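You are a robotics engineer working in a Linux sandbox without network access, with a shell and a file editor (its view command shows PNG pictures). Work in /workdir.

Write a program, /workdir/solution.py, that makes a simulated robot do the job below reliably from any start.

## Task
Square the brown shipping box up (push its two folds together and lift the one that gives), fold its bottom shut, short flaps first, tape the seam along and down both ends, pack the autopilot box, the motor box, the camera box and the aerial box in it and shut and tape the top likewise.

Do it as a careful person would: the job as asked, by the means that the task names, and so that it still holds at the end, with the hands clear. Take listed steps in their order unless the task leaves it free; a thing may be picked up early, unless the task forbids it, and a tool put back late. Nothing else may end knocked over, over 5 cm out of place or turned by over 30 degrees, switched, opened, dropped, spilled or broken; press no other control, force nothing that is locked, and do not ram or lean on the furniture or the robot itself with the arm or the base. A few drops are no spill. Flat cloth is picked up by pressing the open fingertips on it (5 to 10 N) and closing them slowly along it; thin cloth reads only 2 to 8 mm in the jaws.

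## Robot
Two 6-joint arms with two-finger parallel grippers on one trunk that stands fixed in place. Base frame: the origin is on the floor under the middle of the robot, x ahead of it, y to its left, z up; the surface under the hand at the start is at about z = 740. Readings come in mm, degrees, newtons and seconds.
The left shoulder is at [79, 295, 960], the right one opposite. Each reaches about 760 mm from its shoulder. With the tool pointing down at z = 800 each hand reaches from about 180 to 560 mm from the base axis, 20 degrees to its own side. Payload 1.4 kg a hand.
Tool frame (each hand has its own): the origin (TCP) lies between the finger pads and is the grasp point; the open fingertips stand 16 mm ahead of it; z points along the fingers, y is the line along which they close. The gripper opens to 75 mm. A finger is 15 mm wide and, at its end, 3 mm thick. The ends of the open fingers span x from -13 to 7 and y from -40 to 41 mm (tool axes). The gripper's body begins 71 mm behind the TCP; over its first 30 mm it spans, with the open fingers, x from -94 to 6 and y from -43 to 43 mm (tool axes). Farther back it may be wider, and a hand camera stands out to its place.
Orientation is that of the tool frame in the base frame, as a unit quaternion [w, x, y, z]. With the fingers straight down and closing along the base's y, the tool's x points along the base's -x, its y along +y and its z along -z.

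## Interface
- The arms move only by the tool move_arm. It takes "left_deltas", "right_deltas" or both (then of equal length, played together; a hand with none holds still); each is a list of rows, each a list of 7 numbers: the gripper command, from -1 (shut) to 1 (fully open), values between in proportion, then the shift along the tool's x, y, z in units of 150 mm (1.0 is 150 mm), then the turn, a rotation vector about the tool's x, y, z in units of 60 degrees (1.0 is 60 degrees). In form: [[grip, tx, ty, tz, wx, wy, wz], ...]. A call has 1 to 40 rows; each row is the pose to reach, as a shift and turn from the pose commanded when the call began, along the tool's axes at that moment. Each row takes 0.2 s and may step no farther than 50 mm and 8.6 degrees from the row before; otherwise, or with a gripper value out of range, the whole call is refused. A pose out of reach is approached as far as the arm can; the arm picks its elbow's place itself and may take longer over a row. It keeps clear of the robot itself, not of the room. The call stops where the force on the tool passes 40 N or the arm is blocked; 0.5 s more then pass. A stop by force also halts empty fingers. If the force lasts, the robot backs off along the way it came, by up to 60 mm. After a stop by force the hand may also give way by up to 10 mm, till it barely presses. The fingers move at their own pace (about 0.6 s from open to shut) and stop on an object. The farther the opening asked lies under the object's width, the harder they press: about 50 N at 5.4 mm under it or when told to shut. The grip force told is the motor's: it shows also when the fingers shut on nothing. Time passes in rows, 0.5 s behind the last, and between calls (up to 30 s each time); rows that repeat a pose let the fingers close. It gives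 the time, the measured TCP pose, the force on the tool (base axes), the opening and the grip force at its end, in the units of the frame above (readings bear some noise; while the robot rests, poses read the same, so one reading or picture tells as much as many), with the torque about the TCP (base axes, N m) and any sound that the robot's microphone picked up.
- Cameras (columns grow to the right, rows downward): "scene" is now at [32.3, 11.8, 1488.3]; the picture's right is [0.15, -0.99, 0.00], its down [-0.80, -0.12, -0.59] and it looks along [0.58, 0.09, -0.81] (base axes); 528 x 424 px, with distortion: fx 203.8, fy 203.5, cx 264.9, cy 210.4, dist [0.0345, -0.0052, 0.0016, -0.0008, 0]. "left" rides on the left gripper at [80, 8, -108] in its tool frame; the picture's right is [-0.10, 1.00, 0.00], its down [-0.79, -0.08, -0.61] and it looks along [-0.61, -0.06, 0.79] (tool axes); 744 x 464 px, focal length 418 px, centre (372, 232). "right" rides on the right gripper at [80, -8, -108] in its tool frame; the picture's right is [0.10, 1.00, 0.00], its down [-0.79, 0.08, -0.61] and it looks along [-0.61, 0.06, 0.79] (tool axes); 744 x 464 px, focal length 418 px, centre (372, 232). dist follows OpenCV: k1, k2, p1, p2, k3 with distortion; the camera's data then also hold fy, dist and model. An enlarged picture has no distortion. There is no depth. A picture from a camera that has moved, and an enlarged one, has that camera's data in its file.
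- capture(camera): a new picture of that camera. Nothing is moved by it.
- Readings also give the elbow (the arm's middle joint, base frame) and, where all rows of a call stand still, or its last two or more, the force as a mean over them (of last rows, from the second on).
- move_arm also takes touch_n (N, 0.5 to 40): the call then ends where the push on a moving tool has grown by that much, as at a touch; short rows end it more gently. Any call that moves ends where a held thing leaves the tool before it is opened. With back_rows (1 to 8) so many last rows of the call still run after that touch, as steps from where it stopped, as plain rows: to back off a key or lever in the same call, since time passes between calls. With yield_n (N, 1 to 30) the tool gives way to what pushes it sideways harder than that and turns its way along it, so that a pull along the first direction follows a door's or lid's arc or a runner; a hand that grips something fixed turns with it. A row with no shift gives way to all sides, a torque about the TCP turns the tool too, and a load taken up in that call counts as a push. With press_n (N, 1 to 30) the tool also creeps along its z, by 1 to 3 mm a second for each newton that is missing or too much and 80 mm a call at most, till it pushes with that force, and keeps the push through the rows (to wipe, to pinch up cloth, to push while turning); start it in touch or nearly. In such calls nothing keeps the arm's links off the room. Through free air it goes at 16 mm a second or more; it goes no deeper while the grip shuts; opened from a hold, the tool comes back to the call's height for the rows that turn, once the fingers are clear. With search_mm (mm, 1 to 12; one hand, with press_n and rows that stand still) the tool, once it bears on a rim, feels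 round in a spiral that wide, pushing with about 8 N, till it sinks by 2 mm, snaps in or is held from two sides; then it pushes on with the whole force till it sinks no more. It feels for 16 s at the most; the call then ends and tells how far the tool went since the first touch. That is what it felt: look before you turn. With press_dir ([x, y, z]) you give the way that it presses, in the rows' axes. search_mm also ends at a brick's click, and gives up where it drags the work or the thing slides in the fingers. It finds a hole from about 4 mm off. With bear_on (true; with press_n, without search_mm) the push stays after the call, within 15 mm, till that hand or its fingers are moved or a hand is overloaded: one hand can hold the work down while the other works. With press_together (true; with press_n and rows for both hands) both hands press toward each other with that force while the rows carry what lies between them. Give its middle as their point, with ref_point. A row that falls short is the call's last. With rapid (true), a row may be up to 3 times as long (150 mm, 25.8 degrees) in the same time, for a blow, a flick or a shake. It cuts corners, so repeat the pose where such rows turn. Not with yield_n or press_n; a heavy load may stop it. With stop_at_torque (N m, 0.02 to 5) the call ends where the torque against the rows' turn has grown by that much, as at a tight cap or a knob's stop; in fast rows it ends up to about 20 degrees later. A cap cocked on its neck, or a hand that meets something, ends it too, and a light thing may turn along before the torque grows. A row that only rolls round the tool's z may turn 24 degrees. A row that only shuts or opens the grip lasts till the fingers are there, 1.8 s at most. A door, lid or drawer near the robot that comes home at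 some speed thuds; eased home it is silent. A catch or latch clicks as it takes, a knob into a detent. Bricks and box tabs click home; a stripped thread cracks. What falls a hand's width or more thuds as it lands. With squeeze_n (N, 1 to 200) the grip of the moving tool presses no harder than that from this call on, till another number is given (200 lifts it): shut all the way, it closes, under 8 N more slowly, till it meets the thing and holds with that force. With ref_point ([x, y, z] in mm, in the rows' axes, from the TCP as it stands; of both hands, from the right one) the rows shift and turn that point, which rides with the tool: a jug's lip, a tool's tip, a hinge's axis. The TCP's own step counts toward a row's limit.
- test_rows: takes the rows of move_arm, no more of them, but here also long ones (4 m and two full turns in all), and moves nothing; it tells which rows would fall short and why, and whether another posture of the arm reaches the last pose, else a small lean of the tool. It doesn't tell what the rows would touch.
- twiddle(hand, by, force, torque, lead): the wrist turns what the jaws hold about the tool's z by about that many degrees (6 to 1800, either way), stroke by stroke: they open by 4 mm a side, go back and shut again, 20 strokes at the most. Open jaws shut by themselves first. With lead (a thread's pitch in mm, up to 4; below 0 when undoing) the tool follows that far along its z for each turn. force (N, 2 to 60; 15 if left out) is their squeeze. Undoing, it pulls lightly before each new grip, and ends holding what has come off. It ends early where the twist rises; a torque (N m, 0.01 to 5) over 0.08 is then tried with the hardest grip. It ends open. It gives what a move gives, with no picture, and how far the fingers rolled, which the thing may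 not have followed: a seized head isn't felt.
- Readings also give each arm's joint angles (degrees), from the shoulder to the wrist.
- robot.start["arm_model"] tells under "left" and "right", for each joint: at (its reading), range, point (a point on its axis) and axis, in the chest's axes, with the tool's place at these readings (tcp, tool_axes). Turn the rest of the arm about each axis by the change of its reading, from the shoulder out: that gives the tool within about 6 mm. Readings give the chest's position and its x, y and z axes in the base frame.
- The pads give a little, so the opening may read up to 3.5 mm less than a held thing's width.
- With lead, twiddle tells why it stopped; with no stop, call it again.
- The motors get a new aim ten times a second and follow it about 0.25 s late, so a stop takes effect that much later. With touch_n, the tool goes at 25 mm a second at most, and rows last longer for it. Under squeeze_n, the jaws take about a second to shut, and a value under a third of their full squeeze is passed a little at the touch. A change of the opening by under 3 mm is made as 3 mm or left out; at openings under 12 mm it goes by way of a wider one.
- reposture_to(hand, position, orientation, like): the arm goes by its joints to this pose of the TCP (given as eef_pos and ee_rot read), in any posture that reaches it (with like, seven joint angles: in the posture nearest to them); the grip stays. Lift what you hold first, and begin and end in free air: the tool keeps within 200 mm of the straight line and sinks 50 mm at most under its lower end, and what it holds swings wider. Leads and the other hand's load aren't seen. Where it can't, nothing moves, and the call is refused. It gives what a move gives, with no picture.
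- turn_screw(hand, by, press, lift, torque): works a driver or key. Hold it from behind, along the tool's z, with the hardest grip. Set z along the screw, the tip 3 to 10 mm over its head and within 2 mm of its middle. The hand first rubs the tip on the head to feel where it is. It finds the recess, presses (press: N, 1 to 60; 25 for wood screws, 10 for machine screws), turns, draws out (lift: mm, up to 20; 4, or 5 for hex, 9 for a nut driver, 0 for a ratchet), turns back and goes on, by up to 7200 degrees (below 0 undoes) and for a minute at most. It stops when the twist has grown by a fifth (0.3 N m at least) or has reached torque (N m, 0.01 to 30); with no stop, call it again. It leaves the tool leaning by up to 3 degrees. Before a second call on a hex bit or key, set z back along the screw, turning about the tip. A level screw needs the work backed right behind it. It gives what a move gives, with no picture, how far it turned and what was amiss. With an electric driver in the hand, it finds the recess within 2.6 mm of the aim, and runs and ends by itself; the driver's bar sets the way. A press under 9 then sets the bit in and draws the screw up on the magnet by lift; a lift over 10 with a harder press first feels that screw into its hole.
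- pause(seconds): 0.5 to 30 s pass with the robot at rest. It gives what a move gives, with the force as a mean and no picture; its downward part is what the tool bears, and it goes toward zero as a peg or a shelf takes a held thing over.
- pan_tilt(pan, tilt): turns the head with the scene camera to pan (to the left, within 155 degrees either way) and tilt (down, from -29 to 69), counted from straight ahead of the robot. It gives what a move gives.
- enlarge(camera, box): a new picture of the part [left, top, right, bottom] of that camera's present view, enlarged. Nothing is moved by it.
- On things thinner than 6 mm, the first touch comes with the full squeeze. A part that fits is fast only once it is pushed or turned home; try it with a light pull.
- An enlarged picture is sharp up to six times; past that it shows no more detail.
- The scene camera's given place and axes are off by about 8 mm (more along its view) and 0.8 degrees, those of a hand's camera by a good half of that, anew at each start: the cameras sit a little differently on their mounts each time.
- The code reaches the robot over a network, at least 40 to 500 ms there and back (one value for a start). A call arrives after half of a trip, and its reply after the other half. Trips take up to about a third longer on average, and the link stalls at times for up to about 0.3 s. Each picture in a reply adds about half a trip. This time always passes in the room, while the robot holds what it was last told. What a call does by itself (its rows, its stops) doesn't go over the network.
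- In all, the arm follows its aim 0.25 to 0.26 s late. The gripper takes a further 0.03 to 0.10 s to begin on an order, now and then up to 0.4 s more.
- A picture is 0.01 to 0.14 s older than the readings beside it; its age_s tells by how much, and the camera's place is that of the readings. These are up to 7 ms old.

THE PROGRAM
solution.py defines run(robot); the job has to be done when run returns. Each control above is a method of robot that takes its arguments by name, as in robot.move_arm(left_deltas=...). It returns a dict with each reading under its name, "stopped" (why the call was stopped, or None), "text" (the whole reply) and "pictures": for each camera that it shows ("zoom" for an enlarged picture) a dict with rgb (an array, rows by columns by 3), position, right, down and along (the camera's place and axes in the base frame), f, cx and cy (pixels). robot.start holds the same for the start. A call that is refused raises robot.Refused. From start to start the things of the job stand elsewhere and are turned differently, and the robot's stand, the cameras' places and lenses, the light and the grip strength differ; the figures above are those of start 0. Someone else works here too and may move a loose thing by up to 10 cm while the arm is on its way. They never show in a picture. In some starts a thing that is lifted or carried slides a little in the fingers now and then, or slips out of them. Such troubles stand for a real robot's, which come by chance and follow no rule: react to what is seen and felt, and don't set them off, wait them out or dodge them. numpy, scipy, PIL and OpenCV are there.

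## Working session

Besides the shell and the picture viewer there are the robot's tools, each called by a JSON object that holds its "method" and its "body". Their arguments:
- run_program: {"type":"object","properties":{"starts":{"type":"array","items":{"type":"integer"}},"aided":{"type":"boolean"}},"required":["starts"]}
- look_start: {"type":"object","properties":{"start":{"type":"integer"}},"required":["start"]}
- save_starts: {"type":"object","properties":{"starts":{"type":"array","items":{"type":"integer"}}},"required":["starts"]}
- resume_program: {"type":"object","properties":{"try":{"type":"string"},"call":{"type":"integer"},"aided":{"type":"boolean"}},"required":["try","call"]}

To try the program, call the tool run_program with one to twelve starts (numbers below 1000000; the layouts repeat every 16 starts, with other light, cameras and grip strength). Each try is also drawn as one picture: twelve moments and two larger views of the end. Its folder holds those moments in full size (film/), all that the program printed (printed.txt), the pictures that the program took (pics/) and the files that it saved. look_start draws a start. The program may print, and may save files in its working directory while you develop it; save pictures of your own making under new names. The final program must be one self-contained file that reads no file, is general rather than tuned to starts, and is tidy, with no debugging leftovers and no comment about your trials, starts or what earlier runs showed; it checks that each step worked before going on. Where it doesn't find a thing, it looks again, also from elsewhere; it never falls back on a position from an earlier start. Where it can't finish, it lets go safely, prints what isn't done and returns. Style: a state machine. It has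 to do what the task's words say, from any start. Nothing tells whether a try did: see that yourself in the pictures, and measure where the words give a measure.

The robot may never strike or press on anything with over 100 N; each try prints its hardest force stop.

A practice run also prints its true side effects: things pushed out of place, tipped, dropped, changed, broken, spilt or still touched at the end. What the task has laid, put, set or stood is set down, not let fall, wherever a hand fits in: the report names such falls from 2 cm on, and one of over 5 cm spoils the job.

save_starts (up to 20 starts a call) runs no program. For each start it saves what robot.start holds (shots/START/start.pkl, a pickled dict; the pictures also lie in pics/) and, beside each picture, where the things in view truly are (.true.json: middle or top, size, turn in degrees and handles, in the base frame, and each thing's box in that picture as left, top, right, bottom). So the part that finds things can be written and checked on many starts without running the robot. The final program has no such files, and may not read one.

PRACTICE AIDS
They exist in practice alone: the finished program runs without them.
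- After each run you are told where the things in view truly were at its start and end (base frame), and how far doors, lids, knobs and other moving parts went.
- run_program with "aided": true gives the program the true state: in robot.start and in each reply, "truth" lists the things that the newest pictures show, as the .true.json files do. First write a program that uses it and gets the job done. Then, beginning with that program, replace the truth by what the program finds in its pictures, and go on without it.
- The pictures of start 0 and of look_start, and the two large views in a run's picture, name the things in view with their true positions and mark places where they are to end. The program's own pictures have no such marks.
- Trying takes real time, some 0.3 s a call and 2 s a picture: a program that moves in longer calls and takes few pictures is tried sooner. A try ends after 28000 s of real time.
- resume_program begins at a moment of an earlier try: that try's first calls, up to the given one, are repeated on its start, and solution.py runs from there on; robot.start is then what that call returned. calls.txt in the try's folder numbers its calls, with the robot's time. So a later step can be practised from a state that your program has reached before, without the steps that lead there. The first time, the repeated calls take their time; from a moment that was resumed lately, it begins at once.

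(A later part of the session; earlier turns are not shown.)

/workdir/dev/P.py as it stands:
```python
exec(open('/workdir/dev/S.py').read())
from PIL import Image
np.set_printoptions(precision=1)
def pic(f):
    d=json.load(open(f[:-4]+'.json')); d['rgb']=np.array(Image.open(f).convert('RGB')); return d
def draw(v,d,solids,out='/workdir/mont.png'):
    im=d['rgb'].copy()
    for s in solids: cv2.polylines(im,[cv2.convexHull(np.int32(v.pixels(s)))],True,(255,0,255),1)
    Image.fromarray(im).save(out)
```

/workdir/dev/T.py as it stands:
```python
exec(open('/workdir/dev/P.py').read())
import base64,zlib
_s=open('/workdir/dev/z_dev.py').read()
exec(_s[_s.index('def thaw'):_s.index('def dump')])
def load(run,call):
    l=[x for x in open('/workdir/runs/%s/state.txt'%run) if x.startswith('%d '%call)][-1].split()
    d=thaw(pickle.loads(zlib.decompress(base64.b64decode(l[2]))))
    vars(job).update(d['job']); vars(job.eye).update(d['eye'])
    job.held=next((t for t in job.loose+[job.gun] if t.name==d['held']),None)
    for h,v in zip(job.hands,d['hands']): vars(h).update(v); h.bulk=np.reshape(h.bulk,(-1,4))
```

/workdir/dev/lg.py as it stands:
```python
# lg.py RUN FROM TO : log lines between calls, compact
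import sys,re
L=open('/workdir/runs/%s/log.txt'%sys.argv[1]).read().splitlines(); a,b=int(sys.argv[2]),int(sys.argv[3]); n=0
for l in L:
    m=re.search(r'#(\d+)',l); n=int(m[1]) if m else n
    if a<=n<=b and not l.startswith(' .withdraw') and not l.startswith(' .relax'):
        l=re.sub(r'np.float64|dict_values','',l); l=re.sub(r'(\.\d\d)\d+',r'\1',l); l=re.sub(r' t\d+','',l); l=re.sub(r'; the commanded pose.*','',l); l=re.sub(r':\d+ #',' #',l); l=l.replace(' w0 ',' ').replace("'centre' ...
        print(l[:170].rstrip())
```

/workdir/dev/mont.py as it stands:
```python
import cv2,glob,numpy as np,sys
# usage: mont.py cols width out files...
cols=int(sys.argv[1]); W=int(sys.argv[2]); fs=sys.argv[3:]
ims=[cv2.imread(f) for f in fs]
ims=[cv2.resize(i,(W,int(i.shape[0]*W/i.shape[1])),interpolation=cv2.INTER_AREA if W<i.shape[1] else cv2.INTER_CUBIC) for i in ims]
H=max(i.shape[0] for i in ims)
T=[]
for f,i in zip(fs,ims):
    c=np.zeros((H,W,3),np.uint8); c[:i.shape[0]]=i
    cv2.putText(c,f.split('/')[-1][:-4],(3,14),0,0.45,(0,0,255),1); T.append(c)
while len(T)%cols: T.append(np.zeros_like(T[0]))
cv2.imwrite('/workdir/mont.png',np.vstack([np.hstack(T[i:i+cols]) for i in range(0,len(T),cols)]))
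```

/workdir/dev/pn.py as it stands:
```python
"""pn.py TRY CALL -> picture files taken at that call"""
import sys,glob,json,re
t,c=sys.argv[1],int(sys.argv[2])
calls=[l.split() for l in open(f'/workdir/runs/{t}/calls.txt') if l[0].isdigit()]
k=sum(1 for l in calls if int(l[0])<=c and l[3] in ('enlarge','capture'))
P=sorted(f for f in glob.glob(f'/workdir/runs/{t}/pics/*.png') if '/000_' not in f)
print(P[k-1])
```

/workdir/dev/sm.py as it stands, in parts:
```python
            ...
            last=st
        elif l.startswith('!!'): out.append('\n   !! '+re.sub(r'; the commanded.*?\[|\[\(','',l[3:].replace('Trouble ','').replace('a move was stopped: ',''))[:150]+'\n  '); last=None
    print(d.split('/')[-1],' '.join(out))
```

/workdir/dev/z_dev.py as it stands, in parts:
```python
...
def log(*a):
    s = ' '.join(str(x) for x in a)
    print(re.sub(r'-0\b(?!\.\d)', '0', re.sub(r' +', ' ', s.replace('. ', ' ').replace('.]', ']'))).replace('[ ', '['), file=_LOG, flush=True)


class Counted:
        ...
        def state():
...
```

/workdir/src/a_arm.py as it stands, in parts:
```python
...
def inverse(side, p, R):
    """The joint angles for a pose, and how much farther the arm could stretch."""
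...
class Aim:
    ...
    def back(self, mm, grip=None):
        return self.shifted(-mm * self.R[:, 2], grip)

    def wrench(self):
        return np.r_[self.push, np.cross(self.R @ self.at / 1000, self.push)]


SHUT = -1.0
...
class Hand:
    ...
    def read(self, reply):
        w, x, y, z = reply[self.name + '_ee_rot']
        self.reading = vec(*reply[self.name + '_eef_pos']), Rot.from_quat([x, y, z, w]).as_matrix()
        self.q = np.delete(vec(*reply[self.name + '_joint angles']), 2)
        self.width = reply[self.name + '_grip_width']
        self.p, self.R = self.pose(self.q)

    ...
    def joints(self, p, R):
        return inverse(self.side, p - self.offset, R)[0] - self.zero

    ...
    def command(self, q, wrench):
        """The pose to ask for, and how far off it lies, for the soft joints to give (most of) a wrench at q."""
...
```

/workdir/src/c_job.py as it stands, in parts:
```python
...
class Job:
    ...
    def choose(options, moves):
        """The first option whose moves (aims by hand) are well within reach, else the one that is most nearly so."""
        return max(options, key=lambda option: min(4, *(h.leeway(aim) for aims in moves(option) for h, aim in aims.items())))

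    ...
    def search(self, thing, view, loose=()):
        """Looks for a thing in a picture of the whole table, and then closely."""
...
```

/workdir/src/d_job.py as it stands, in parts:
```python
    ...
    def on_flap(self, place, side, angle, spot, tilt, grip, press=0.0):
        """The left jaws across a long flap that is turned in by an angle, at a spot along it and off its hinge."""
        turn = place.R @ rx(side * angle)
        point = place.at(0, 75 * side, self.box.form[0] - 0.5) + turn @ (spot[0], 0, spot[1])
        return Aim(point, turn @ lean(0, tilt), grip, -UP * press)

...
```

View /workdir/mont.png

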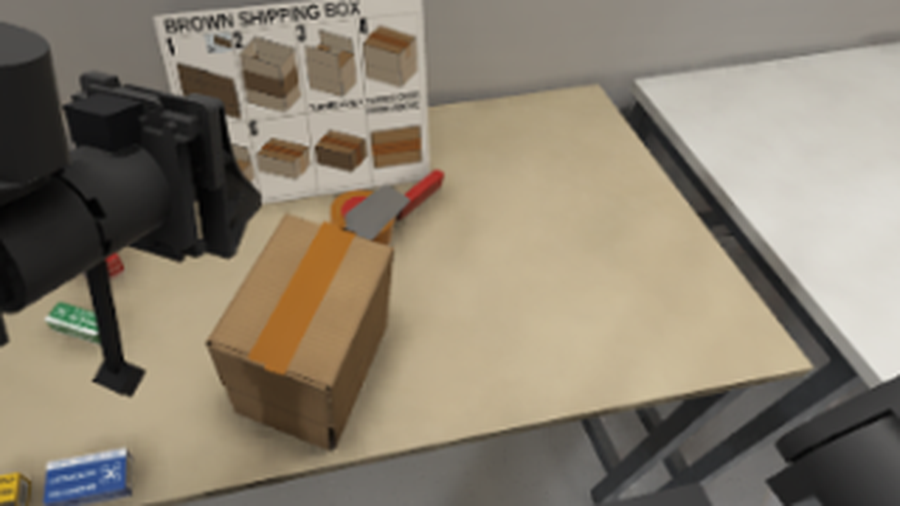

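```bash
cd /workdir; python3 dev/lg.py 086_start33 78 106 | cut -c1-330; echo; python3 dev/lg.py 086_start37 193 233 | cut -c1-220
```

```text
 .pick #79 L[307 17 744] e[0 2 -2] r0 F[0 1 0] w53
 .pick #80 L[310 14 797] e[3 -1 1] r0 F[0 0 -2] w53
 .put #81 L[450 263 796] e[0 3 0] r1 F[2 0 0] w53
 .put #82 L[451 263 746] e[1 3 2] r1 F[2 0 1] w53
 .put #83 L[449 263 794] e[-1 3 -2] r0 F[-1 0 -1] w75
== clear #83
 see #85 autopilot ok [0.95] (448 261 -89) err(-3 1 1)
 see #86 motor ok [0.98] (240 -95 -6) err(-3 -2 0)
 see #87 camera ok [0.93] (358 260 -91) err(-3 1 -1)
 see #88 aerial ok [0.93] (276 260 -90) err(-3 0 0)
 .pick #89 L[240 -98 806] e[0 -3 2] r1 F[0 -2 0] w75
 hand #91 motor [0.82] vs scene (-6 -4 1) err(-9 -7 1)
 TEXT #92 left hand out of reach, approached as far as the arm can: row 1 (row 1: the arm would meet the robot's body; short by 16.0 mm and 1.0 degrees)
 .pick #92 L[240 -97 805] e[0 0 0] r0 F[0 0 1] w75 STOP it would meet the robot
!! Trouble a move was stopped: it would meet the robot [('clear', 1176), ('<genexpr>', 1176), ('shift', 1106), ('pick', 1144), ('do', 399)]
== let_go #92
 .draw_back #94 L[240 -95 869] e[0 2 -1] r1 F[0 -2 -1] w75
== clear #94
 see #97 autopilot ok [0.95] (448 262 -89) err(-3 2 1)
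 see #98 motor ok [0.98] (240 -95 -6) err(-3 -2 0)
 see #99 camera ok [0.94] (358 260 -90) err(-3 1 0)
 see #100 aerial ok [0.94] (276 261 -90) err(-2 1 0)
 .pick #101 L[240 -96 807] e[0 0 3] r0 F[-1 3 0] w75
 hand #103 motor [0.81] vs scene (-6 -5 3) err(-9 -7 3)
 TEXT #104 left hand out of reach, approached as far as the arm can: row 1 (row 1: the arm would meet the robot's body; short by 14.0 mm and 2.0 degrees)
 .pick #104 L[239 -95 802] e[0 0 0] r0 F[-2 3 0] w75 STOP it would meet the robot
!! Trouble a move was stopped: it would meet the robot [('clear', 1176), ('<genexpr>', 1176), ('shift', 1106), ('pick', 1144), ('do', 399)]
== let_go #104
 .draw_back #106 L[238 -93 865] e[-1 2 -2] r2 F[0 -1 -1] w75
== clear #106

 .slide #193 L[398 -100 1029] e[-2 1 -4] r0 F[-3 4 -3] w46
== swivel #193
 see #195 shipping ok [0.86] (463 -50 -38) [177 91 0 0] err(4 -2 -3) leftW=87 left_b=88 right_b=90
== long_flaps #195
 .long_flaps #196 L[309 -27 974] e[-4 1 -3] r0 F[-1 1 2] w46
 see #197 shipping NO [0.85] (463 -50 -38) [177 91 0 0] err(4 -2 -3) leftW=87 left_b=88 right_b=90
 .long_flaps #198 L[345 -54 956] e[-2 1 -6] r1 F[-3 3 0] w46
 .long_flaps #200 L[348 -55 961] e[1 -1 -1] r0 F[0 1 0] w3
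 .long_flaps #204 L[373 -20 928] e[-1 -1 -1] r1 F[-1 -2 8] w3
 snap #206 front_b=74 leftW=88 left_b=89 right_b=90 {[417, -107, 867.0], 'yaw': -38, 'tilt': 90}
 .long_flaps #207 L[341 1 967] e[4 -4 6] r1 F[2 -2 -2] w19
 .long_flaps #208 L[404 91 975] e[0 0 2] r0 F[1 0 -1] w48
 see #209 shipping NO [0.87] (463 -50 -38) [177 91 42 0] err(-2 -4 0) front_b=42 leftW=88 left_b=88 right_b=90
 .long_flaps #210 L[438 63 962] e[-2 -1 -3] r1 F[-2 1 -1] w48
 .long_flaps #212 L[441 62 968] e[1 -2 4] r1 F[-1 0 0] w3
 .long_flaps #215 L[442 62 971] e[0 0 0] r0 F[0 -2 0] w3 STOP stopped in row 1 (left hand): the arm was blocked
!! Trouble a move was stopped: stopped in row 1 (left hand): the arm was blocked
== let_go #215
 .let_go #217 L[441 62 966] e[-2 1 -5] r1 F[0 0 -1] w25
 .draw_back #218 L[404 92 992] e[1 0 -1] r1 F[3 -3 -1] w25
 .draw_back #219 R[289 -404 1056] e[-3 3 -3] r1 F[-1 0 -2] w60
== swivel #219
 see #221 shipping ok [0.77, 0.74] (468 -50 -43) [177 91 42 22] err(4 1 -5) front_b=41 leftW=88 left_b=88 right_b=90
 .slide #222 L[447 -35 988] e[-4 4 -7] r2 F[0 1 0] w50
 see #223 shipping ok [0.84, 0.81] (453 -110 -36) [177 91 42 22] err(2 -2 -2) front_b=41 leftW=88 left_b=88 right_b=90
!! Moved the shipping box has been moved [('swivel', 1460), ('slide', 1440), ('approach', 973)]
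== let_go #223
 .draw_back #225 L[442 7 1022] e[0 2 -10] r2 F[-1 0 -1] w50
 .draw_back #226 R[286 -406 1056] e[-3 1 -1] r0 F[-2 1 -3] w60
== swivel #226
 see #228 shipping ok [0.83] (454 -110 -36) [177 91 42 22] err(3 -2 -2) front_b=41 leftW=88 left_b=88 right_b=90
 .slide #229 L[434 -100 988] e[-1 2 -7] r2 F[0 1 0] w50
 see #230 shipping ok [0.81, 0.82] (433 -170 -29) [177 91 42 22] err(-1 -4 -1) front_b=41 leftW=88 left_b=88 right_b=90
!! Moved the shipping box has been moved [('swivel', 1460), ('slide', 1440), ('approach', 973)]
== let_go #230
 .draw_back #232 L[422 -59 1019] e[-1 2 -13] r2 F[2 -1 -1] w50
 .draw_back #233 R[287 -406 1058] e[-3 1 -2] r0 F[-2 0 -3] w60
== swivel #233
```

```bash
cd /workdir; python3 dev/lg.py 086_start41 340 377 | cut -c1-200; echo;  python3 dev/lg.py 086_start32 345 372 | cut -c1-200; echo; python3 dev/lg.py 086_start41 825 847 | cut -c1-220
```

```text
 roll #340 s198 e [12 -7 1] d22+7 y-8 F [1 1 4] !rip
== tape_end #340
 .tape_end #341 R[364 65 910] e[4 2 4] r1 F[0 1 -1] w22
 .tape_end #342 L[466 7 952] e[5 6 4] r1 F[-4 2 1]
 .tape_end #346 L[460 1 919] e[0 0 0] r0 F[4 1 13]
 .land #347 L[460 0 919] e[0 -1 0] r0 F[-3 1 11] R[369 50 907] e[6 -2 1] r1 F[0 6 -4] w22
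 roll #350 s-1 e [-1 -3 1] d22+0 y0 F [-5 2 -6] tape_end
 roll #351 s-2 e [2 -4 2] d22+0 y-1 F [-7 2 -4] tape_end
 roll #352 s-3 e [1 -5 3] d22+0 y1 F [-8 1 -3] tape_end
 roll #354 s-3 e [1 -5 3] d30+0 y2 F [-9 1 -6] seek
 roll #356 s-6 e [1 -9 7] d38+0 y2 F [-13 -1 -3] seek
 TEXT #357 right hand out of reach, approached as far as the arm can: row 4 (row 4: the arm would meet the other arm; short by 4.0 mm and 0.0 degrees)
 roll #359 s-1 e [1 -4 3] d14+0 y2 F [-8 0 -4] seek
 TEXT #360 right hand out of reach, approached as far as the arm can: row 6 (row 6: the arm would meet the other arm; short by 7.0 mm and 0.0 degrees)
 TEXT #361 right hand out of reach, approached as far as the arm can: row 1 (row 1: the arm would meet the other arm; short by 7.0 mm and 0.0 degrees)
 roll #363 s-11 e [1 -8 14] d46+0 y2 F [-10 -6 -5] seek
 TEXT #364 right hand out of reach, approached as far as the arm can: row 4 (row 4: the arm would meet the other arm; short by 16.0 mm and 1.0 degrees)
 roll #364 s0 e [0 0 0] d6+0 y2 F [-1 -6 -4] seek
!! Trouble the tape gun is held up [('tape_end', 1749), ('roll', 1700), ('seek', 1686), ('set_roller', 1667), ('press_roller', 1659)]
== let_go #364
 .draw_back #367 L[460 1 968] e[1 0 -1] r1 F[4 -1 0]
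 TEXT #368 right hand out of reach, approached as far as the arm can: row 1 (row 1: the arm would meet the other arm; short by 6.0 mm and 0.0 degrees)
 TEXT #369 right hand out of reach, approached as far as the arm can: row 1 (row 1: the arm would meet the other arm; short by 21.0 mm and 0.0 degrees)
 .draw_back #369 R[267 159 1036] e[0 0 0] r0 F[0 -4 -4] w22 STOP it would meet the robot
 .leave_gun #373 R[469 -481 793] e[7 2 -1] r2 F[-5 4 -3] w22 !snap
 .leave_gun #375 R[469 -479 762] e[8 4 8] r2 F[-4 3 -1] w22
 .leave_gun #376 R[454 -491 817] e[0 4 -5] r1 F[0 0 -2] w60
== ready_gun #377

 .tape_end #347 L[454 -3 921] e[2 -4 2] r1 F[2 -1 12]
 .land #348 L[454 -3 921] e[2 -4 2] r1 F[2 0 12] R[354 42 905] e[-1 -9 -1] r1 F[-1 4 -4] w22
 roll #351 s-6 e [-2 4 6] d22+0 y0 F [-6 2 -2] tape_end
 roll #352 s-5 e [2 2 5] d22+0 y-2 F [-4 0 -5] tape_end
 roll #353 s-7 e [4 1 7] d22+0 y0 F [-11 2 -4] tape_end
 roll #355 s-1 e [2 1 1] d30+0 y4 F [-8 -1 -5] seek
 roll #357 s-3 e [1 -1 4] d38+0 y4 F [-10 -2 -5] seek
 roll #359 s0 e [0 3 2] d14+0 y4 F [-10 2 -5] seek
 TEXT #360 right hand out of reach, approached as far as the arm can: row 6 (row 6: the arm would meet the other arm; short by 3.0 mm and 0.0 degrees)
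 roll #362 s-2 e [1 1 5] d46+0 y4 F [-11 1 -4] seek
 TEXT #363 right hand out of reach, approached as far as the arm can: row 4 (row 4: the arm would meet the other arm; short by 5.0 mm and 0.0 degrees)
 roll #364 s2 e [5 0 2] d6+0 y4 F [-8 0 -3] seek
 TEXT #365 right hand out of reach, approached as far as the arm can: row 6 (row 6: the arm would meet the other arm; short by 9.0 mm and 0.0 degrees)
 roll #365 s2 e [0 0 0] d54+0 y4 F [3 -6 -4] seek
!! Trouble the tape gun is held up [('tape_end', 1749), ('roll', 1700), ('seek', 1686), ('set_roller', 1667), ('press_roller', 1659)]
== let_go #365
 .draw_back #368 L[457 38 949] e[-2 -1 0] r1 F[-7 0 -1]
 .draw_back #369 R[239 181 1037] e[-2 0 8] r1 F[1 -4 -5] w22
 .leave_gun #372 R[465 -481 800] e[3 -3 7] r1 F[0 -1 -4] w22 !snap

== pack #825
 see #827 shipping ok [0.9] (400 13 -90) [104 0 0 0] err(-4 -4 3)
 see #828 autopilot ok [0.82] (381 284 -90) err(1 12 0)
 .pick #829 L[377 252 796] e[-4 -2 0] r0 F[2 0 1] w75
 hand #831 autopilot [0.84] vs scene (-2 -17 -1) err(-1 -5 -1)
 .pick #832 L[404 235 759] e[25 -8 13] r6 F[-2 1 5] w75
 .pick #835 L[358 252 785] e[-21 9 -11] r6 F[1 -1 -2] w75
!! Trouble the autopilot box was missed [('pack', 1797), ('pick', 1150)]
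== let_go #835
 .draw_back #837 L[363 242 849] e[0 0 0] r0 F[-1 1 -1] w75
 .draw_back #838 R[290 -411 1050] e[-1 -1 -6] r0 F[-2 1 -2]
== pack #838
 see #840 shipping ok [0.91] (400 12 -90) [104 0 0 0] err(-4 -4 3)
 see #841 autopilot ok [0.82] (384 286 -87) err(1 8 0)
 .pick #842 L[384 255 797] e[-2 -1 1] r0 F[-3 1 1] w75
 hand #843 autopilot [0.88] vs scene (0 -17 -1) err(1 -8 -1)
 .pick #844 L[403 239 759] e[18 -7 12] r4 F[-1 0 4] w75
 .pick #847 L[367 251 786] e[-19 5 -11] r5 F[0 1 -2] w75
!! Trouble the autopilot box was missed [('pack', 1797), ('pick', 1150)]
== end #847
```

```bash
cd /workdir; cat > dev/tp.py <<'E'
import glob,re,sys
for f in sorted(glob.glob('/workdir/runs/%s*/log.txt'%sys.argv[1])):
    st=None; cur=[]; tag=f.split('/')[-2][4:]
    for l in open(f):
        m=re.match(r'== (\w+)',l)
        if m:
            st=m[1]
            if st=='tape': cur=['W']; d=None
            elif st=='tape_seam': cur.append('| S')
            elif st=='tape_end': cur.append('| N')
            elif cur and st not in('check_tape',): print(tag,' '.join(cur)); cur=[]
        elif cur:
            m=re.search(r'roll #\d+ s(-?\d+).* d(-?\d+)[+-]\d+ y(-?\d+) F.*?(!.*)?$',l)
            if m and m[2]!=d: d=m[2]; cur.append('d'+d)
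            if m and m[4]: cur.append(m[1]+('X' if 'snap' in m[4] else ''))
            elif 'snap' in l and '!' in l: cur.append('X')
            if m: y=m[3]
            if ' near ' in l: cur.append('y'+y)
            if 'gun in tool' in l: cur.append(re.search(r'centre (\[.*?\]) handle (\[.*?\])',l).expand(r'\1\2'))
            if 'taped' in l: t=l.split()[1]; cur.append('ok' if set(t)<=set('789') else t)
    if cur: print(tag,' '.join(cur))
E
python3 dev/tp.py 086; python3 dev/tp.py 085; python3 dev/lg.py 086_start41 752 790 | cut -c1-130
```

```text
start32 W d-5 d3 d11 3 d22 35 | S -2 11 33 48 70 86 105 123 145 162 182 203 | N d30 d38 d14 d46 d6 d54
start32 W
start34 W
start36 W d-5 d3 6 d14 12 35 | S -1 19 36 53 73 91 109 126 146 169 184 205 | N -1 5 23 y-3 [44 10 2][-50 -7 -1] X ok
start36 W d-5 d3 d11 0 d22 14 32 | S 2 16 36 51 71 88 108 125 144 168 187 206 | N 1 3 26 y-9 [45 13 3][-49 -4 -2] X ok
start38 W d-5 d3 d11 2 d22 13 30 | S -2 13 36 56 71 90 109 125 144 168 185 205 | N -5 25 y-1 [46 12 2][-47 -5 -3] X ok
start38 W d-5 d3 d11 1 d22 | S 0 11 31 50 66 126 141 164 183 201 | N 1 5 y-6 [52 15 4][-42 -3 1] X ok
start41 W d-5 d3 d11 3 d22 | S -1 13 34 49 69 86 104 125 146 164 179 198 | N d30 d38 d14 d46 d6
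start41 W d-5 d3 d11 1 d22 32 | S 0 18 37 52 71 88 107 127 147 163 181 200 | N d30 d38 d14 d46
start41 W d-5 d3 d11 3 d22 14 33 | S -2 18 35 54 75 87 107 127 146 161 182 202 | N d30 d38 d14 d46
start41 W d-5 d3 d11 d-13 d19 4 d30 32 | S -1 21 34 55 74 92 111 127 148 164 d38 d46 d22 194 d11 203 | N 0 7 27 y-2 [45 10 6][-48 -6 -1] X ok
start43 W d-5 d3 -1 d14 15 35 | S -6 16 32 54 69 106 149 171 187 205 | N d22 d30 d6 -2 d-5 3 23 y8 [58 11 -3][-35 -8 -4] X ok
start43 W d-5 d3 d11 2 d22 12 37 | S -4 10 29 51 71 88 110 124 148 165 184 203 | N d30 d38 d14 2 d3 23 y-7 [56 14 -2][-37 -4 -4] X ok
start19 W d-5 d3 8 d14 10 35 | S -1 16 35 51 71 89 107 121 144 159 176 197 | N 1 26 y2 [44 7 6][-50 -8 0] X ok
start19 W d-5 d3 4 d14 15 37 | S -1 14 84 125 142 158 181 198 | N 1 22 y-6 [51 10 3][-43 -5 0] X ok
start21 W d-5 d3 d11 1 d22 32 | S -1 19 37 54 74 92 111 127 149 165 186 205 | N -1 4 25 y-3 [44 10 1][-49 -8 -3] X ok
start23 W d-5 d3 d11 2 d22 13 34 | S -3 16 36 55 71 91 109 129 146 168 188 203 | N -5 24 y-2 [50 10 0][-43 -10 -5] X ok
start24 W d-5 d3 2 d14 38 | S -1 14 33 50 71 88 109 129 145 164 185 206 | N 0 7 24 y-3 [52 11 1][-40 -7 0] X ok
start24 W d-5 d3 d11 4 d22 17 31 | S -1 17 36 53 75 93 109 129 154 170 191 | N -1X 6 25 y-15 [43 14 3][-50 -4 -1] X
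start24 W d-5 d3 d11 0 d22 13 35 | S -2 14 33 52 68 86 108 132 148 171 189 209 | N -1 5 32 y-10 [46 14 0][-48 -5 -3] X ok
start26 W d-5 d3 2 d14 12 37 | S -1 16 33 52 70 88 107 127 145 166 182 202 | N d22 d30 d6 1 d-5 23 y1 [50 10 -4][-44 -10 -10] X ok
start28 W d-5 d3 4 d14 14 35 | S -1 13 32 51 69 90 110 130 146 162 182 204 | N -1 4 y-2 [46 11 -1][-47 -7 -4] X ok
start28 W d-5 d3 d11 -1 d22 30 | S 2 14 32 51 68 87 107 128 149 167 187 208 | N -1 6 25 y-10 [48 14 2][-46 -4 -4] X ok
 roll #752 s189 e [0 0 0] d38+0 y-2 F [0 0 6] seek
 roll #755 s192 e [-1 0 1] d46+0 y-2 F [-1 1 6] seek
 roll #758 s194 e [-3 -2 0] d22+0 y-2 F [0 -1 6] !rip seek
 roll #761 s194 e [-3 -2 0] d11+0 y-2 F [0 1 4] seek
 roll #764 s203 e [4 -5 0] d11+1 y-2 F [1 0 5] !rip
== tape_end #764
 .tape_end #766 R[358 46 915] e[-1 2 10] r1 F[0 0 -2] w22
 .tape_end #767 L[467 -4 946] e[-2 0 -3] r0 F[-8 2 -1]
 .tape_end #771 L[470 -5 919] e[0 -1 0] r1 F[-1 0 12]
 .land #772 L[470 -5 919] e[0 -1 0] r1 F[0 0 12] R[367 38 914] e[1 2 9] r1 F[0 5 -5] w22
 roll #775 s0 e [-5 2 0] d11+0 y0 F [-6 2 -5] !rip tape_end
 roll #776 s1 e [1 -1 -1] d11+0 y-5 F [-3 -2 -5] tape_end
 roll #777 s0 e [2 -2 0] d11+0 y-4 F [-9 1 -6] tape_end
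 roll #779 s7 e [0 -1 3] d11+0 y-2 F [-8 -3 -2] !rip
 roll #783 s27 e [0 2 3] d11+0 y-2 F [-8 1 -5] !rip
 snap #784 near back_b=90 front_b=90 leftW=88 left_b=90 right_b=92 {[427, -119, 866.0], 'yaw': -33, 'tilt': 90}
 gun in tool: centre [45 10 6] handle [-48 -6 -1] w 21.8 Fg None
 .tape_end #785 L[469 -6 918] e[-1 -2 0] r1 F[1 0 12] R[384 27 876] e[1 4 1] r1 F[-3 0 -5] w22
 .tape_end #786 L[469 -6 918] e[-1 -2 0] r1 F[2 0 11] R[383 26 875] e[-1 3 0] r1 F[-4 4 -6] w22 !snap
 .tape_end #787 L[469 -5 918] e[0 -1 0] r1 F[1 -1 12] R[353 41 876] e[-4 0 -4] r1 F[0 -4 -5] w22
 .tape_end #788 L[469 -6 952] e[-1 -2 3] r1 F[6 -2 2]
 .tape_end #790 R[353 45 964] e[-1 1 0] r1 F[1 -1 -7] w22
== check_tape #790
```

```bash
cd /workdir; sed -n 199,216p runs/086_start37/calls.txt | cut -c1-200; python3 dev/mont.py 2 600 $(python3 dev/pn.py 086_start37 209) $(python3 dev/pn.py 086_start41 841); for s in 32 34 36 38 41 43; do grep -A14 "== long_flaps" runs/086_start$s/log.txt | grep "long_flaps:1523" | cut -c1-90 | sed -n 2p; done
```

```text
199 324.8 s move_arm
200 326.7 s move_arm
201 327.6 s move_arm
202 328.5 s move_arm
203 329.4 s move_arm
204 332.7 s move_arm
205 337.4 s pause
206 337.6 s enlarge
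207 341.2 s move_arm
208 343.2 s move_arm
209 343.4 s enlarge
210 344.8 s move_arm
211 345.7 s move_arm
212 347.4 s move_arm
213 348.7 s move_arm
214 349.6 s move_arm
215 351.0 s move_arm
216 352.3 s move_arm
 .long_flaps:1523 #234 t432 L[406 29 927] e[1 3 -2] r1 F[-2 1 9] w3 
 .long_flaps:1523 #249 t405 L[413 31 926] e[0 3 -3] r0 F[2 2 6] w2 
 .long_flaps:1523 #210 t345 L[405 28 927] e[-1 0 -3] r1 F[-1 2 8] w3 
 .long_flaps:1523 #258 t408 L[388 19 929] e[-1 -1 0] r1 F[-4 2 10] w3 
 .long_flaps:1523 #237 t449 L[407 19 928] e[-1 -2 -2] r1 F[-2 3 8] w3 
 .long_flaps:1523 #261 t399 L[405 26 928] e[-1 2 -1] r0 F[-1 1 8] w3 
```

View /workdir/mont.png

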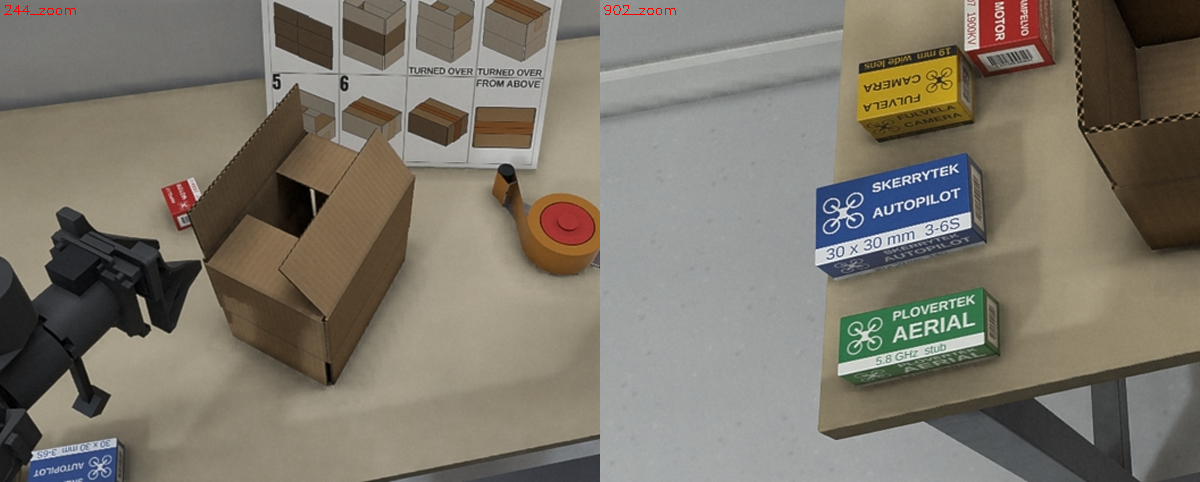

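```bash
cd /workdir; python3 dev/mont.py 2 600 $(python3 dev/pn.py 086_start41 843) $(python3 dev/pn.py 086_start41 831); grep -n "  cal " runs/086_start41/log.txt runs/086_start37/log.txt | cut -c1-260; python3 dev/lg.py 086_start41 38 100 | grep -B1 -A7 "hand.*autopilot" | cut -c1-120 | head -12
```

```text
 .pick #58 L[628 56 801] e[-1 -2 2] r0 F[-9 4 0] w75
 hand #60 autopilot [0.89] vs scene (8 5 0) err(10 6 0)
 .pick #61 L[635 62 754] e[1 1 5] r0 F[-3 0 5] w75
 .pick #64 L[638 61 751] e[4 0 3] r1 F[0 -1 4] w58
 .pick #65 L[637 61 789] e[3 0 -10] r0 F[3 -1 -2] w59
 .put #66 L[374 252 798] e[-2 0 0] r0 F[0 0 0] w58
 .put #67 L[376 252 752] e[0 0 5] r0 F[-2 0 4] w58
 .put #68 L[377 253 798] e[0 1 -1] r0 F[0 0 -2] w75
== clear #68
```

View /workdir/mont.png

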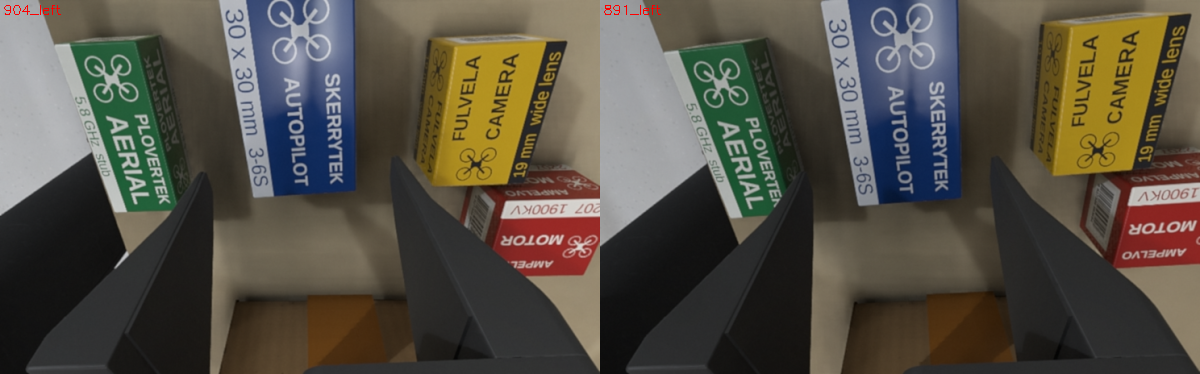

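```bash
cd /workdir; cat > /tmp/t4.py <<'E'
exec(open('/workdir/dev/T.py').read())
import glob
for f in sorted(glob.glob('runs/08[56]*/state.txt')):
    r=f.split('/')[1]
    for l in open(f):
        c,s=l.split()[:2]
        if s!='long_flaps': continue
        load(r,int(c)); h=job.left; out=[]
        for side,tilts in ((-1,range(72,53,-2)),(1,range(80,57,-2))):
            def tilted(tilt,angle,grip,back=0.,press=0.):
                a=job.on_flap(job.box.place,side,angle,(-104,51),tilt,grip,press); return {h:a.back(back) if back else a}
            ends=(0,SHUT,46),(42,SHUT,46),(74,SHUT)
            t=job.choose(tilts,lambda t:[tilted(t,*e) for e in ends])
            a=tilted(t,0,SHUT,0,8)[h]; q=h.joints(a.p,a.R); h.lead=h.bias=np.zeros(6)
            p,R,b=h.command(q,a.wrench()); q2=inverse(1,p,R)[0]
            out.append('t%d bend %.0f dq %s'%(t,b,np.round(q2-q).astype(int)))
        print(r[4:],c,*out,'q',np.round(q).astype(int))
E
python3 /tmp/t4.py | tail -22; grep -h "blocked" runs/0[678]*/log.txt | grep STOP | sed 's/e\[.*STOP stopped in//; s/; the commanded.*//' | cut -c1-150
```

```text
start19 201 t72 bend 75 dq [ 0  2  2 10 -1  0] t78 bend 83 dq [ 0  2  2 11  0  0] q [ 31  -4 148 -42  86  -2]
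start19 506 t60 bend 33 dq [ 0  1  1  4 -1  0] t64 bend 77 dq [ 0  3  2 10  0  0] q [ 40  13 136 -33  93   0]
start21 180 t72 bend 76 dq [ 0  3  2 10 -1  0] t80 bend 83 dq [ 0  2  2 11  0  0] q [ 30   0 148 -44  84   2]
start23 216 t72 bend 75 dq [ 0  3  2 10 -1  0] t80 bend 84 dq [ 0  2  2 11  0  0] q [ 33   1 146 -45  92  -2]
start24 167 t72 bend 75 dq [ 0  2  2 10 -1  0] t80 bend 84 dq [ 0  2  2 11  0  0] q [ 33  -3 149 -47  89  -1]
start24 486 t60 bend 33 dq [ 0  1  1  4 -1  0] t64 bend 77 dq [ 0  3  2 10  0  0] q [ 41  13 135 -33  95   1]
start26 205 t72 bend 76 dq [ 0  3  2 10 -1  0] t80 bend 83 dq [ 0  2  2 11  0  0] q [ 30  -2 148 -46  85  -1]
start28 242 t72 bend 76 dq [ 0  2  2 10 -1  0] t76 bend 82 dq [ 0  2  2 11  0  0] q [ 31  -4 146 -40  84  -2]
start28 541 t60 bend 38 dq [ 0  1  1  4 -1  0] t64 bend 78 dq [ 0  3  2 10  0  0] q [ 40  13 135 -34  92   1]
start32 213 t72 bend 77 dq [ 0  3  2 10 -1  0] t80 bend 83 dq [ 0  2  2 11  0  0] q [ 29   0 147 -45  83   0]
start34 229 t72 bend 76 dq [ 0  2  2 10 -1  0] t78 bend 83 dq [ 0  2  2 11  0  0] q [ 31  -2 146 -44  87   0]
start36 190 t72 bend 76 dq [ 0  3  2 10 -1  0] t80 bend 84 dq [ 0  2  2 11  0  0] q [ 30   0 147 -45  85  -1]
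start36 510 t66 bend 65 dq [ 0  2  2  8 -1  0] t66 bend 79 dq [ 0  3  2 10  0  0] q [ 38  16 134 -34  92   1]
start37 195 t72 bend 79 dq [ 0  3  2 10 -1  0] t80 bend 83 dq [ 0  3  2 11  0  0] q [ 26   3 144 -43  76   0]
start38 237 t72 bend 72 dq [ 0  3  2  9 -1  0] t80 bend 83 dq [ 0  2  2 11  0  0] q [ 36  -3 150 -46  95  -2]
start38 555 t62 bend 31 dq [ 0  1  1  4 -1  0] t62 bend 76 dq [0 3 2 9 0 0] q [ 42  13 134 -28  98   0]
start41 215 t72 bend 77 dq [ 0  3  2 10 -1  0] t80 bend 84 dq [ 0  2  2 11  0  0] q [ 30   0 146 -45  84  -3]
start43 241 t72 bend 76 dq [ 0  2  2 10 -1  0] t78 bend 83 dq [ 0  2  2 11  0  0] q [ 31  -3 147 -43  85  -1]
start43 636 t60 bend 31 dq [ 0  1  1  4 -1  0] t64 bend 77 dq [ 0  3  2 10  0  0] q [ 40  12 136 -33  93   2]
 .tape_end:1484 #281 t488 L[471 -23 928]  row 9 (left hand): the arm was blocked (hand on something outside)
 .long_flaps:1345 #181 t332 L[358 -58 965]  row 10 (left hand): the arm was blocked
 .overbend:1214 #103 t172 L[388 -33 749]  row 3 (left hand): the arm was blocked
 .overbend:1214 #116 t193 L[425 -29 748]  row 3 (left hand): the arm was blocked
 .overbend:1214 #129 t214 L[461 -35 748]  row 3 (left hand): the arm was blocked
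 .overbend:1214 #113 t182 L[386 -39 740]  row 3 (left hand): the arm was blocked
 .overbend:1214 #128 t203 L[419 -36 740]  row 3 (left hand): the arm was blocked (hand on something outside)
 .overbend:1214 #163 t263 L[489 -40 741]  row 3 (left hand): the arm was blocked (hand on something outside)
 .overbend:1214 #178 t284 L[526 -52 741]  row 3 (left hand): the arm was blocked
 .calibrate:948 #24 t28 L[391 4 951]  row 5 (left hand): the arm was blocked (arm near the other arm)
 .tape_end:1689 #793 t1250 L[538 -69 925]  row 1 (left hand): the arm was blocked (hand on something outside)
 .tape_end:1689 #298 t487 L[493 -30 923]  row 1 (left hand): the arm was blocked (hand on something outside)
 .tape_end:1689 #413 t649 L[496 -27 923]  row 1 (left hand): the arm was blocked (hand on something outside)
 .tape_end:1689 #344 t505 L[474 -42 926]  row 1 (left hand): the arm was blocked (hand on something outside)
 .tape_end:1689 #464 t658 L[475 -44 925]  row 1 (left hand): the arm was blocked (hand on something outside)
 .tape_end:1689 #590 t820 L[482 -49 928]  row 1 (left hand): the arm was blocked (hand on something outside)
 .tape_end:1689 #711 t974 L[484 -49 927]  row 1 (left hand): the arm was blocked (hand on something outside)
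 .tape_end:1689 #828 t1125 L[486 -50 927]  row 1 (left hand): the arm was blocked (hand on something outside)
 .tape_end:1689 #951 t1278 L[487 -51 925]  row 1 (left hand): the arm was blocked (hand on something outside)
 .move_gun:1594 #181 t266 R[557 -447 808]  row 4 (right hand): the arm was blocked (hand on something outside)
 .long_flaps:1523 #215 t351 L[442 62 971]  row 1 (left hand): the arm was blocked
```

```bash
cd /workdir; sed -n '70,200p' dev/dry.py; cat dev/dryall.sh
```

```text
        h.adjust(z,a-S.forward(h.side,S.inverse(h.side,a,S.DOWN)[0]+z)[0])
job.eye.calibrate=cal
job.tape_seen=lambda: 0. if sys._getframe(1).f_code.co_name=='check_over' else 1.
DEF={}
_cmd=S.Hand.command
NM=['J%d-'%i for i in range(1,7)]+['J%d+'%i for i in range(1,7)]+['stretch','plate']
def cmd2(h,q,w):
    out=_cmd(h,q,w); f=sys._getframe(); names=[]
    while f.f_code.co_name not in S.STATES+['give_up']: names.append(f.f_code.co_name); f=f.f_back
    m=[*q-S.LIMITS[:,0],*S.LIMITS[:,1]-q,S.inverse(h.side,*S.forward(h.side,q)[:2])[1]/5,S.plate_room(h.side,q)]
    if 'withdraw' not in names and 'pick' not in names and 'put' not in names:
        k=(f.f_code.co_name,job.end[0],h.name[0],NM[int(np.argmin(m))]); DEF[k]=min(DEF.get(k,(99,)),(round(min(m)),f.f_lineno))
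    return out
S.Hand.command=cmd2
import io,contextlib
t=time.time()
with contextlib.redirect_stdout(io.StringIO()): job.run()
if len(sys.argv)>2: print(*[' '.join(k)+' %d:%d'%v for k,v in DEF.items() if v[0]<9],sep='\n')
L=open('log.txt').read().splitlines()
st=[l.split()[1] for l in L if l.startswith('==')]; tr=[l for l in L if l.startswith('!!')]
print(n,'cpu%.0f t%.0f'%(time.time()-t,S.DEV['t']),'c%d d%d p%d'%tuple(st.count(k) for k in ('clear','drag','pack')),st[-1],len(tr) or '',*[l[11:150] for l in tr[:1]])
#!/bin/bash
cd /workdir; (for n in 0 1 2 3 4 5 6 7; do python3 dev/dry.py $n 2>&1 | tail -1; done > /tmp/a.txt &  for n in 8 9 10 11 12 13 14 15; do python3 dev/dry.py $n 2>&1 | tail -1; done > /tmp/b.txt; wait); cat /tmp/a.txt /tmp/b.txt | cut -c1-200
```

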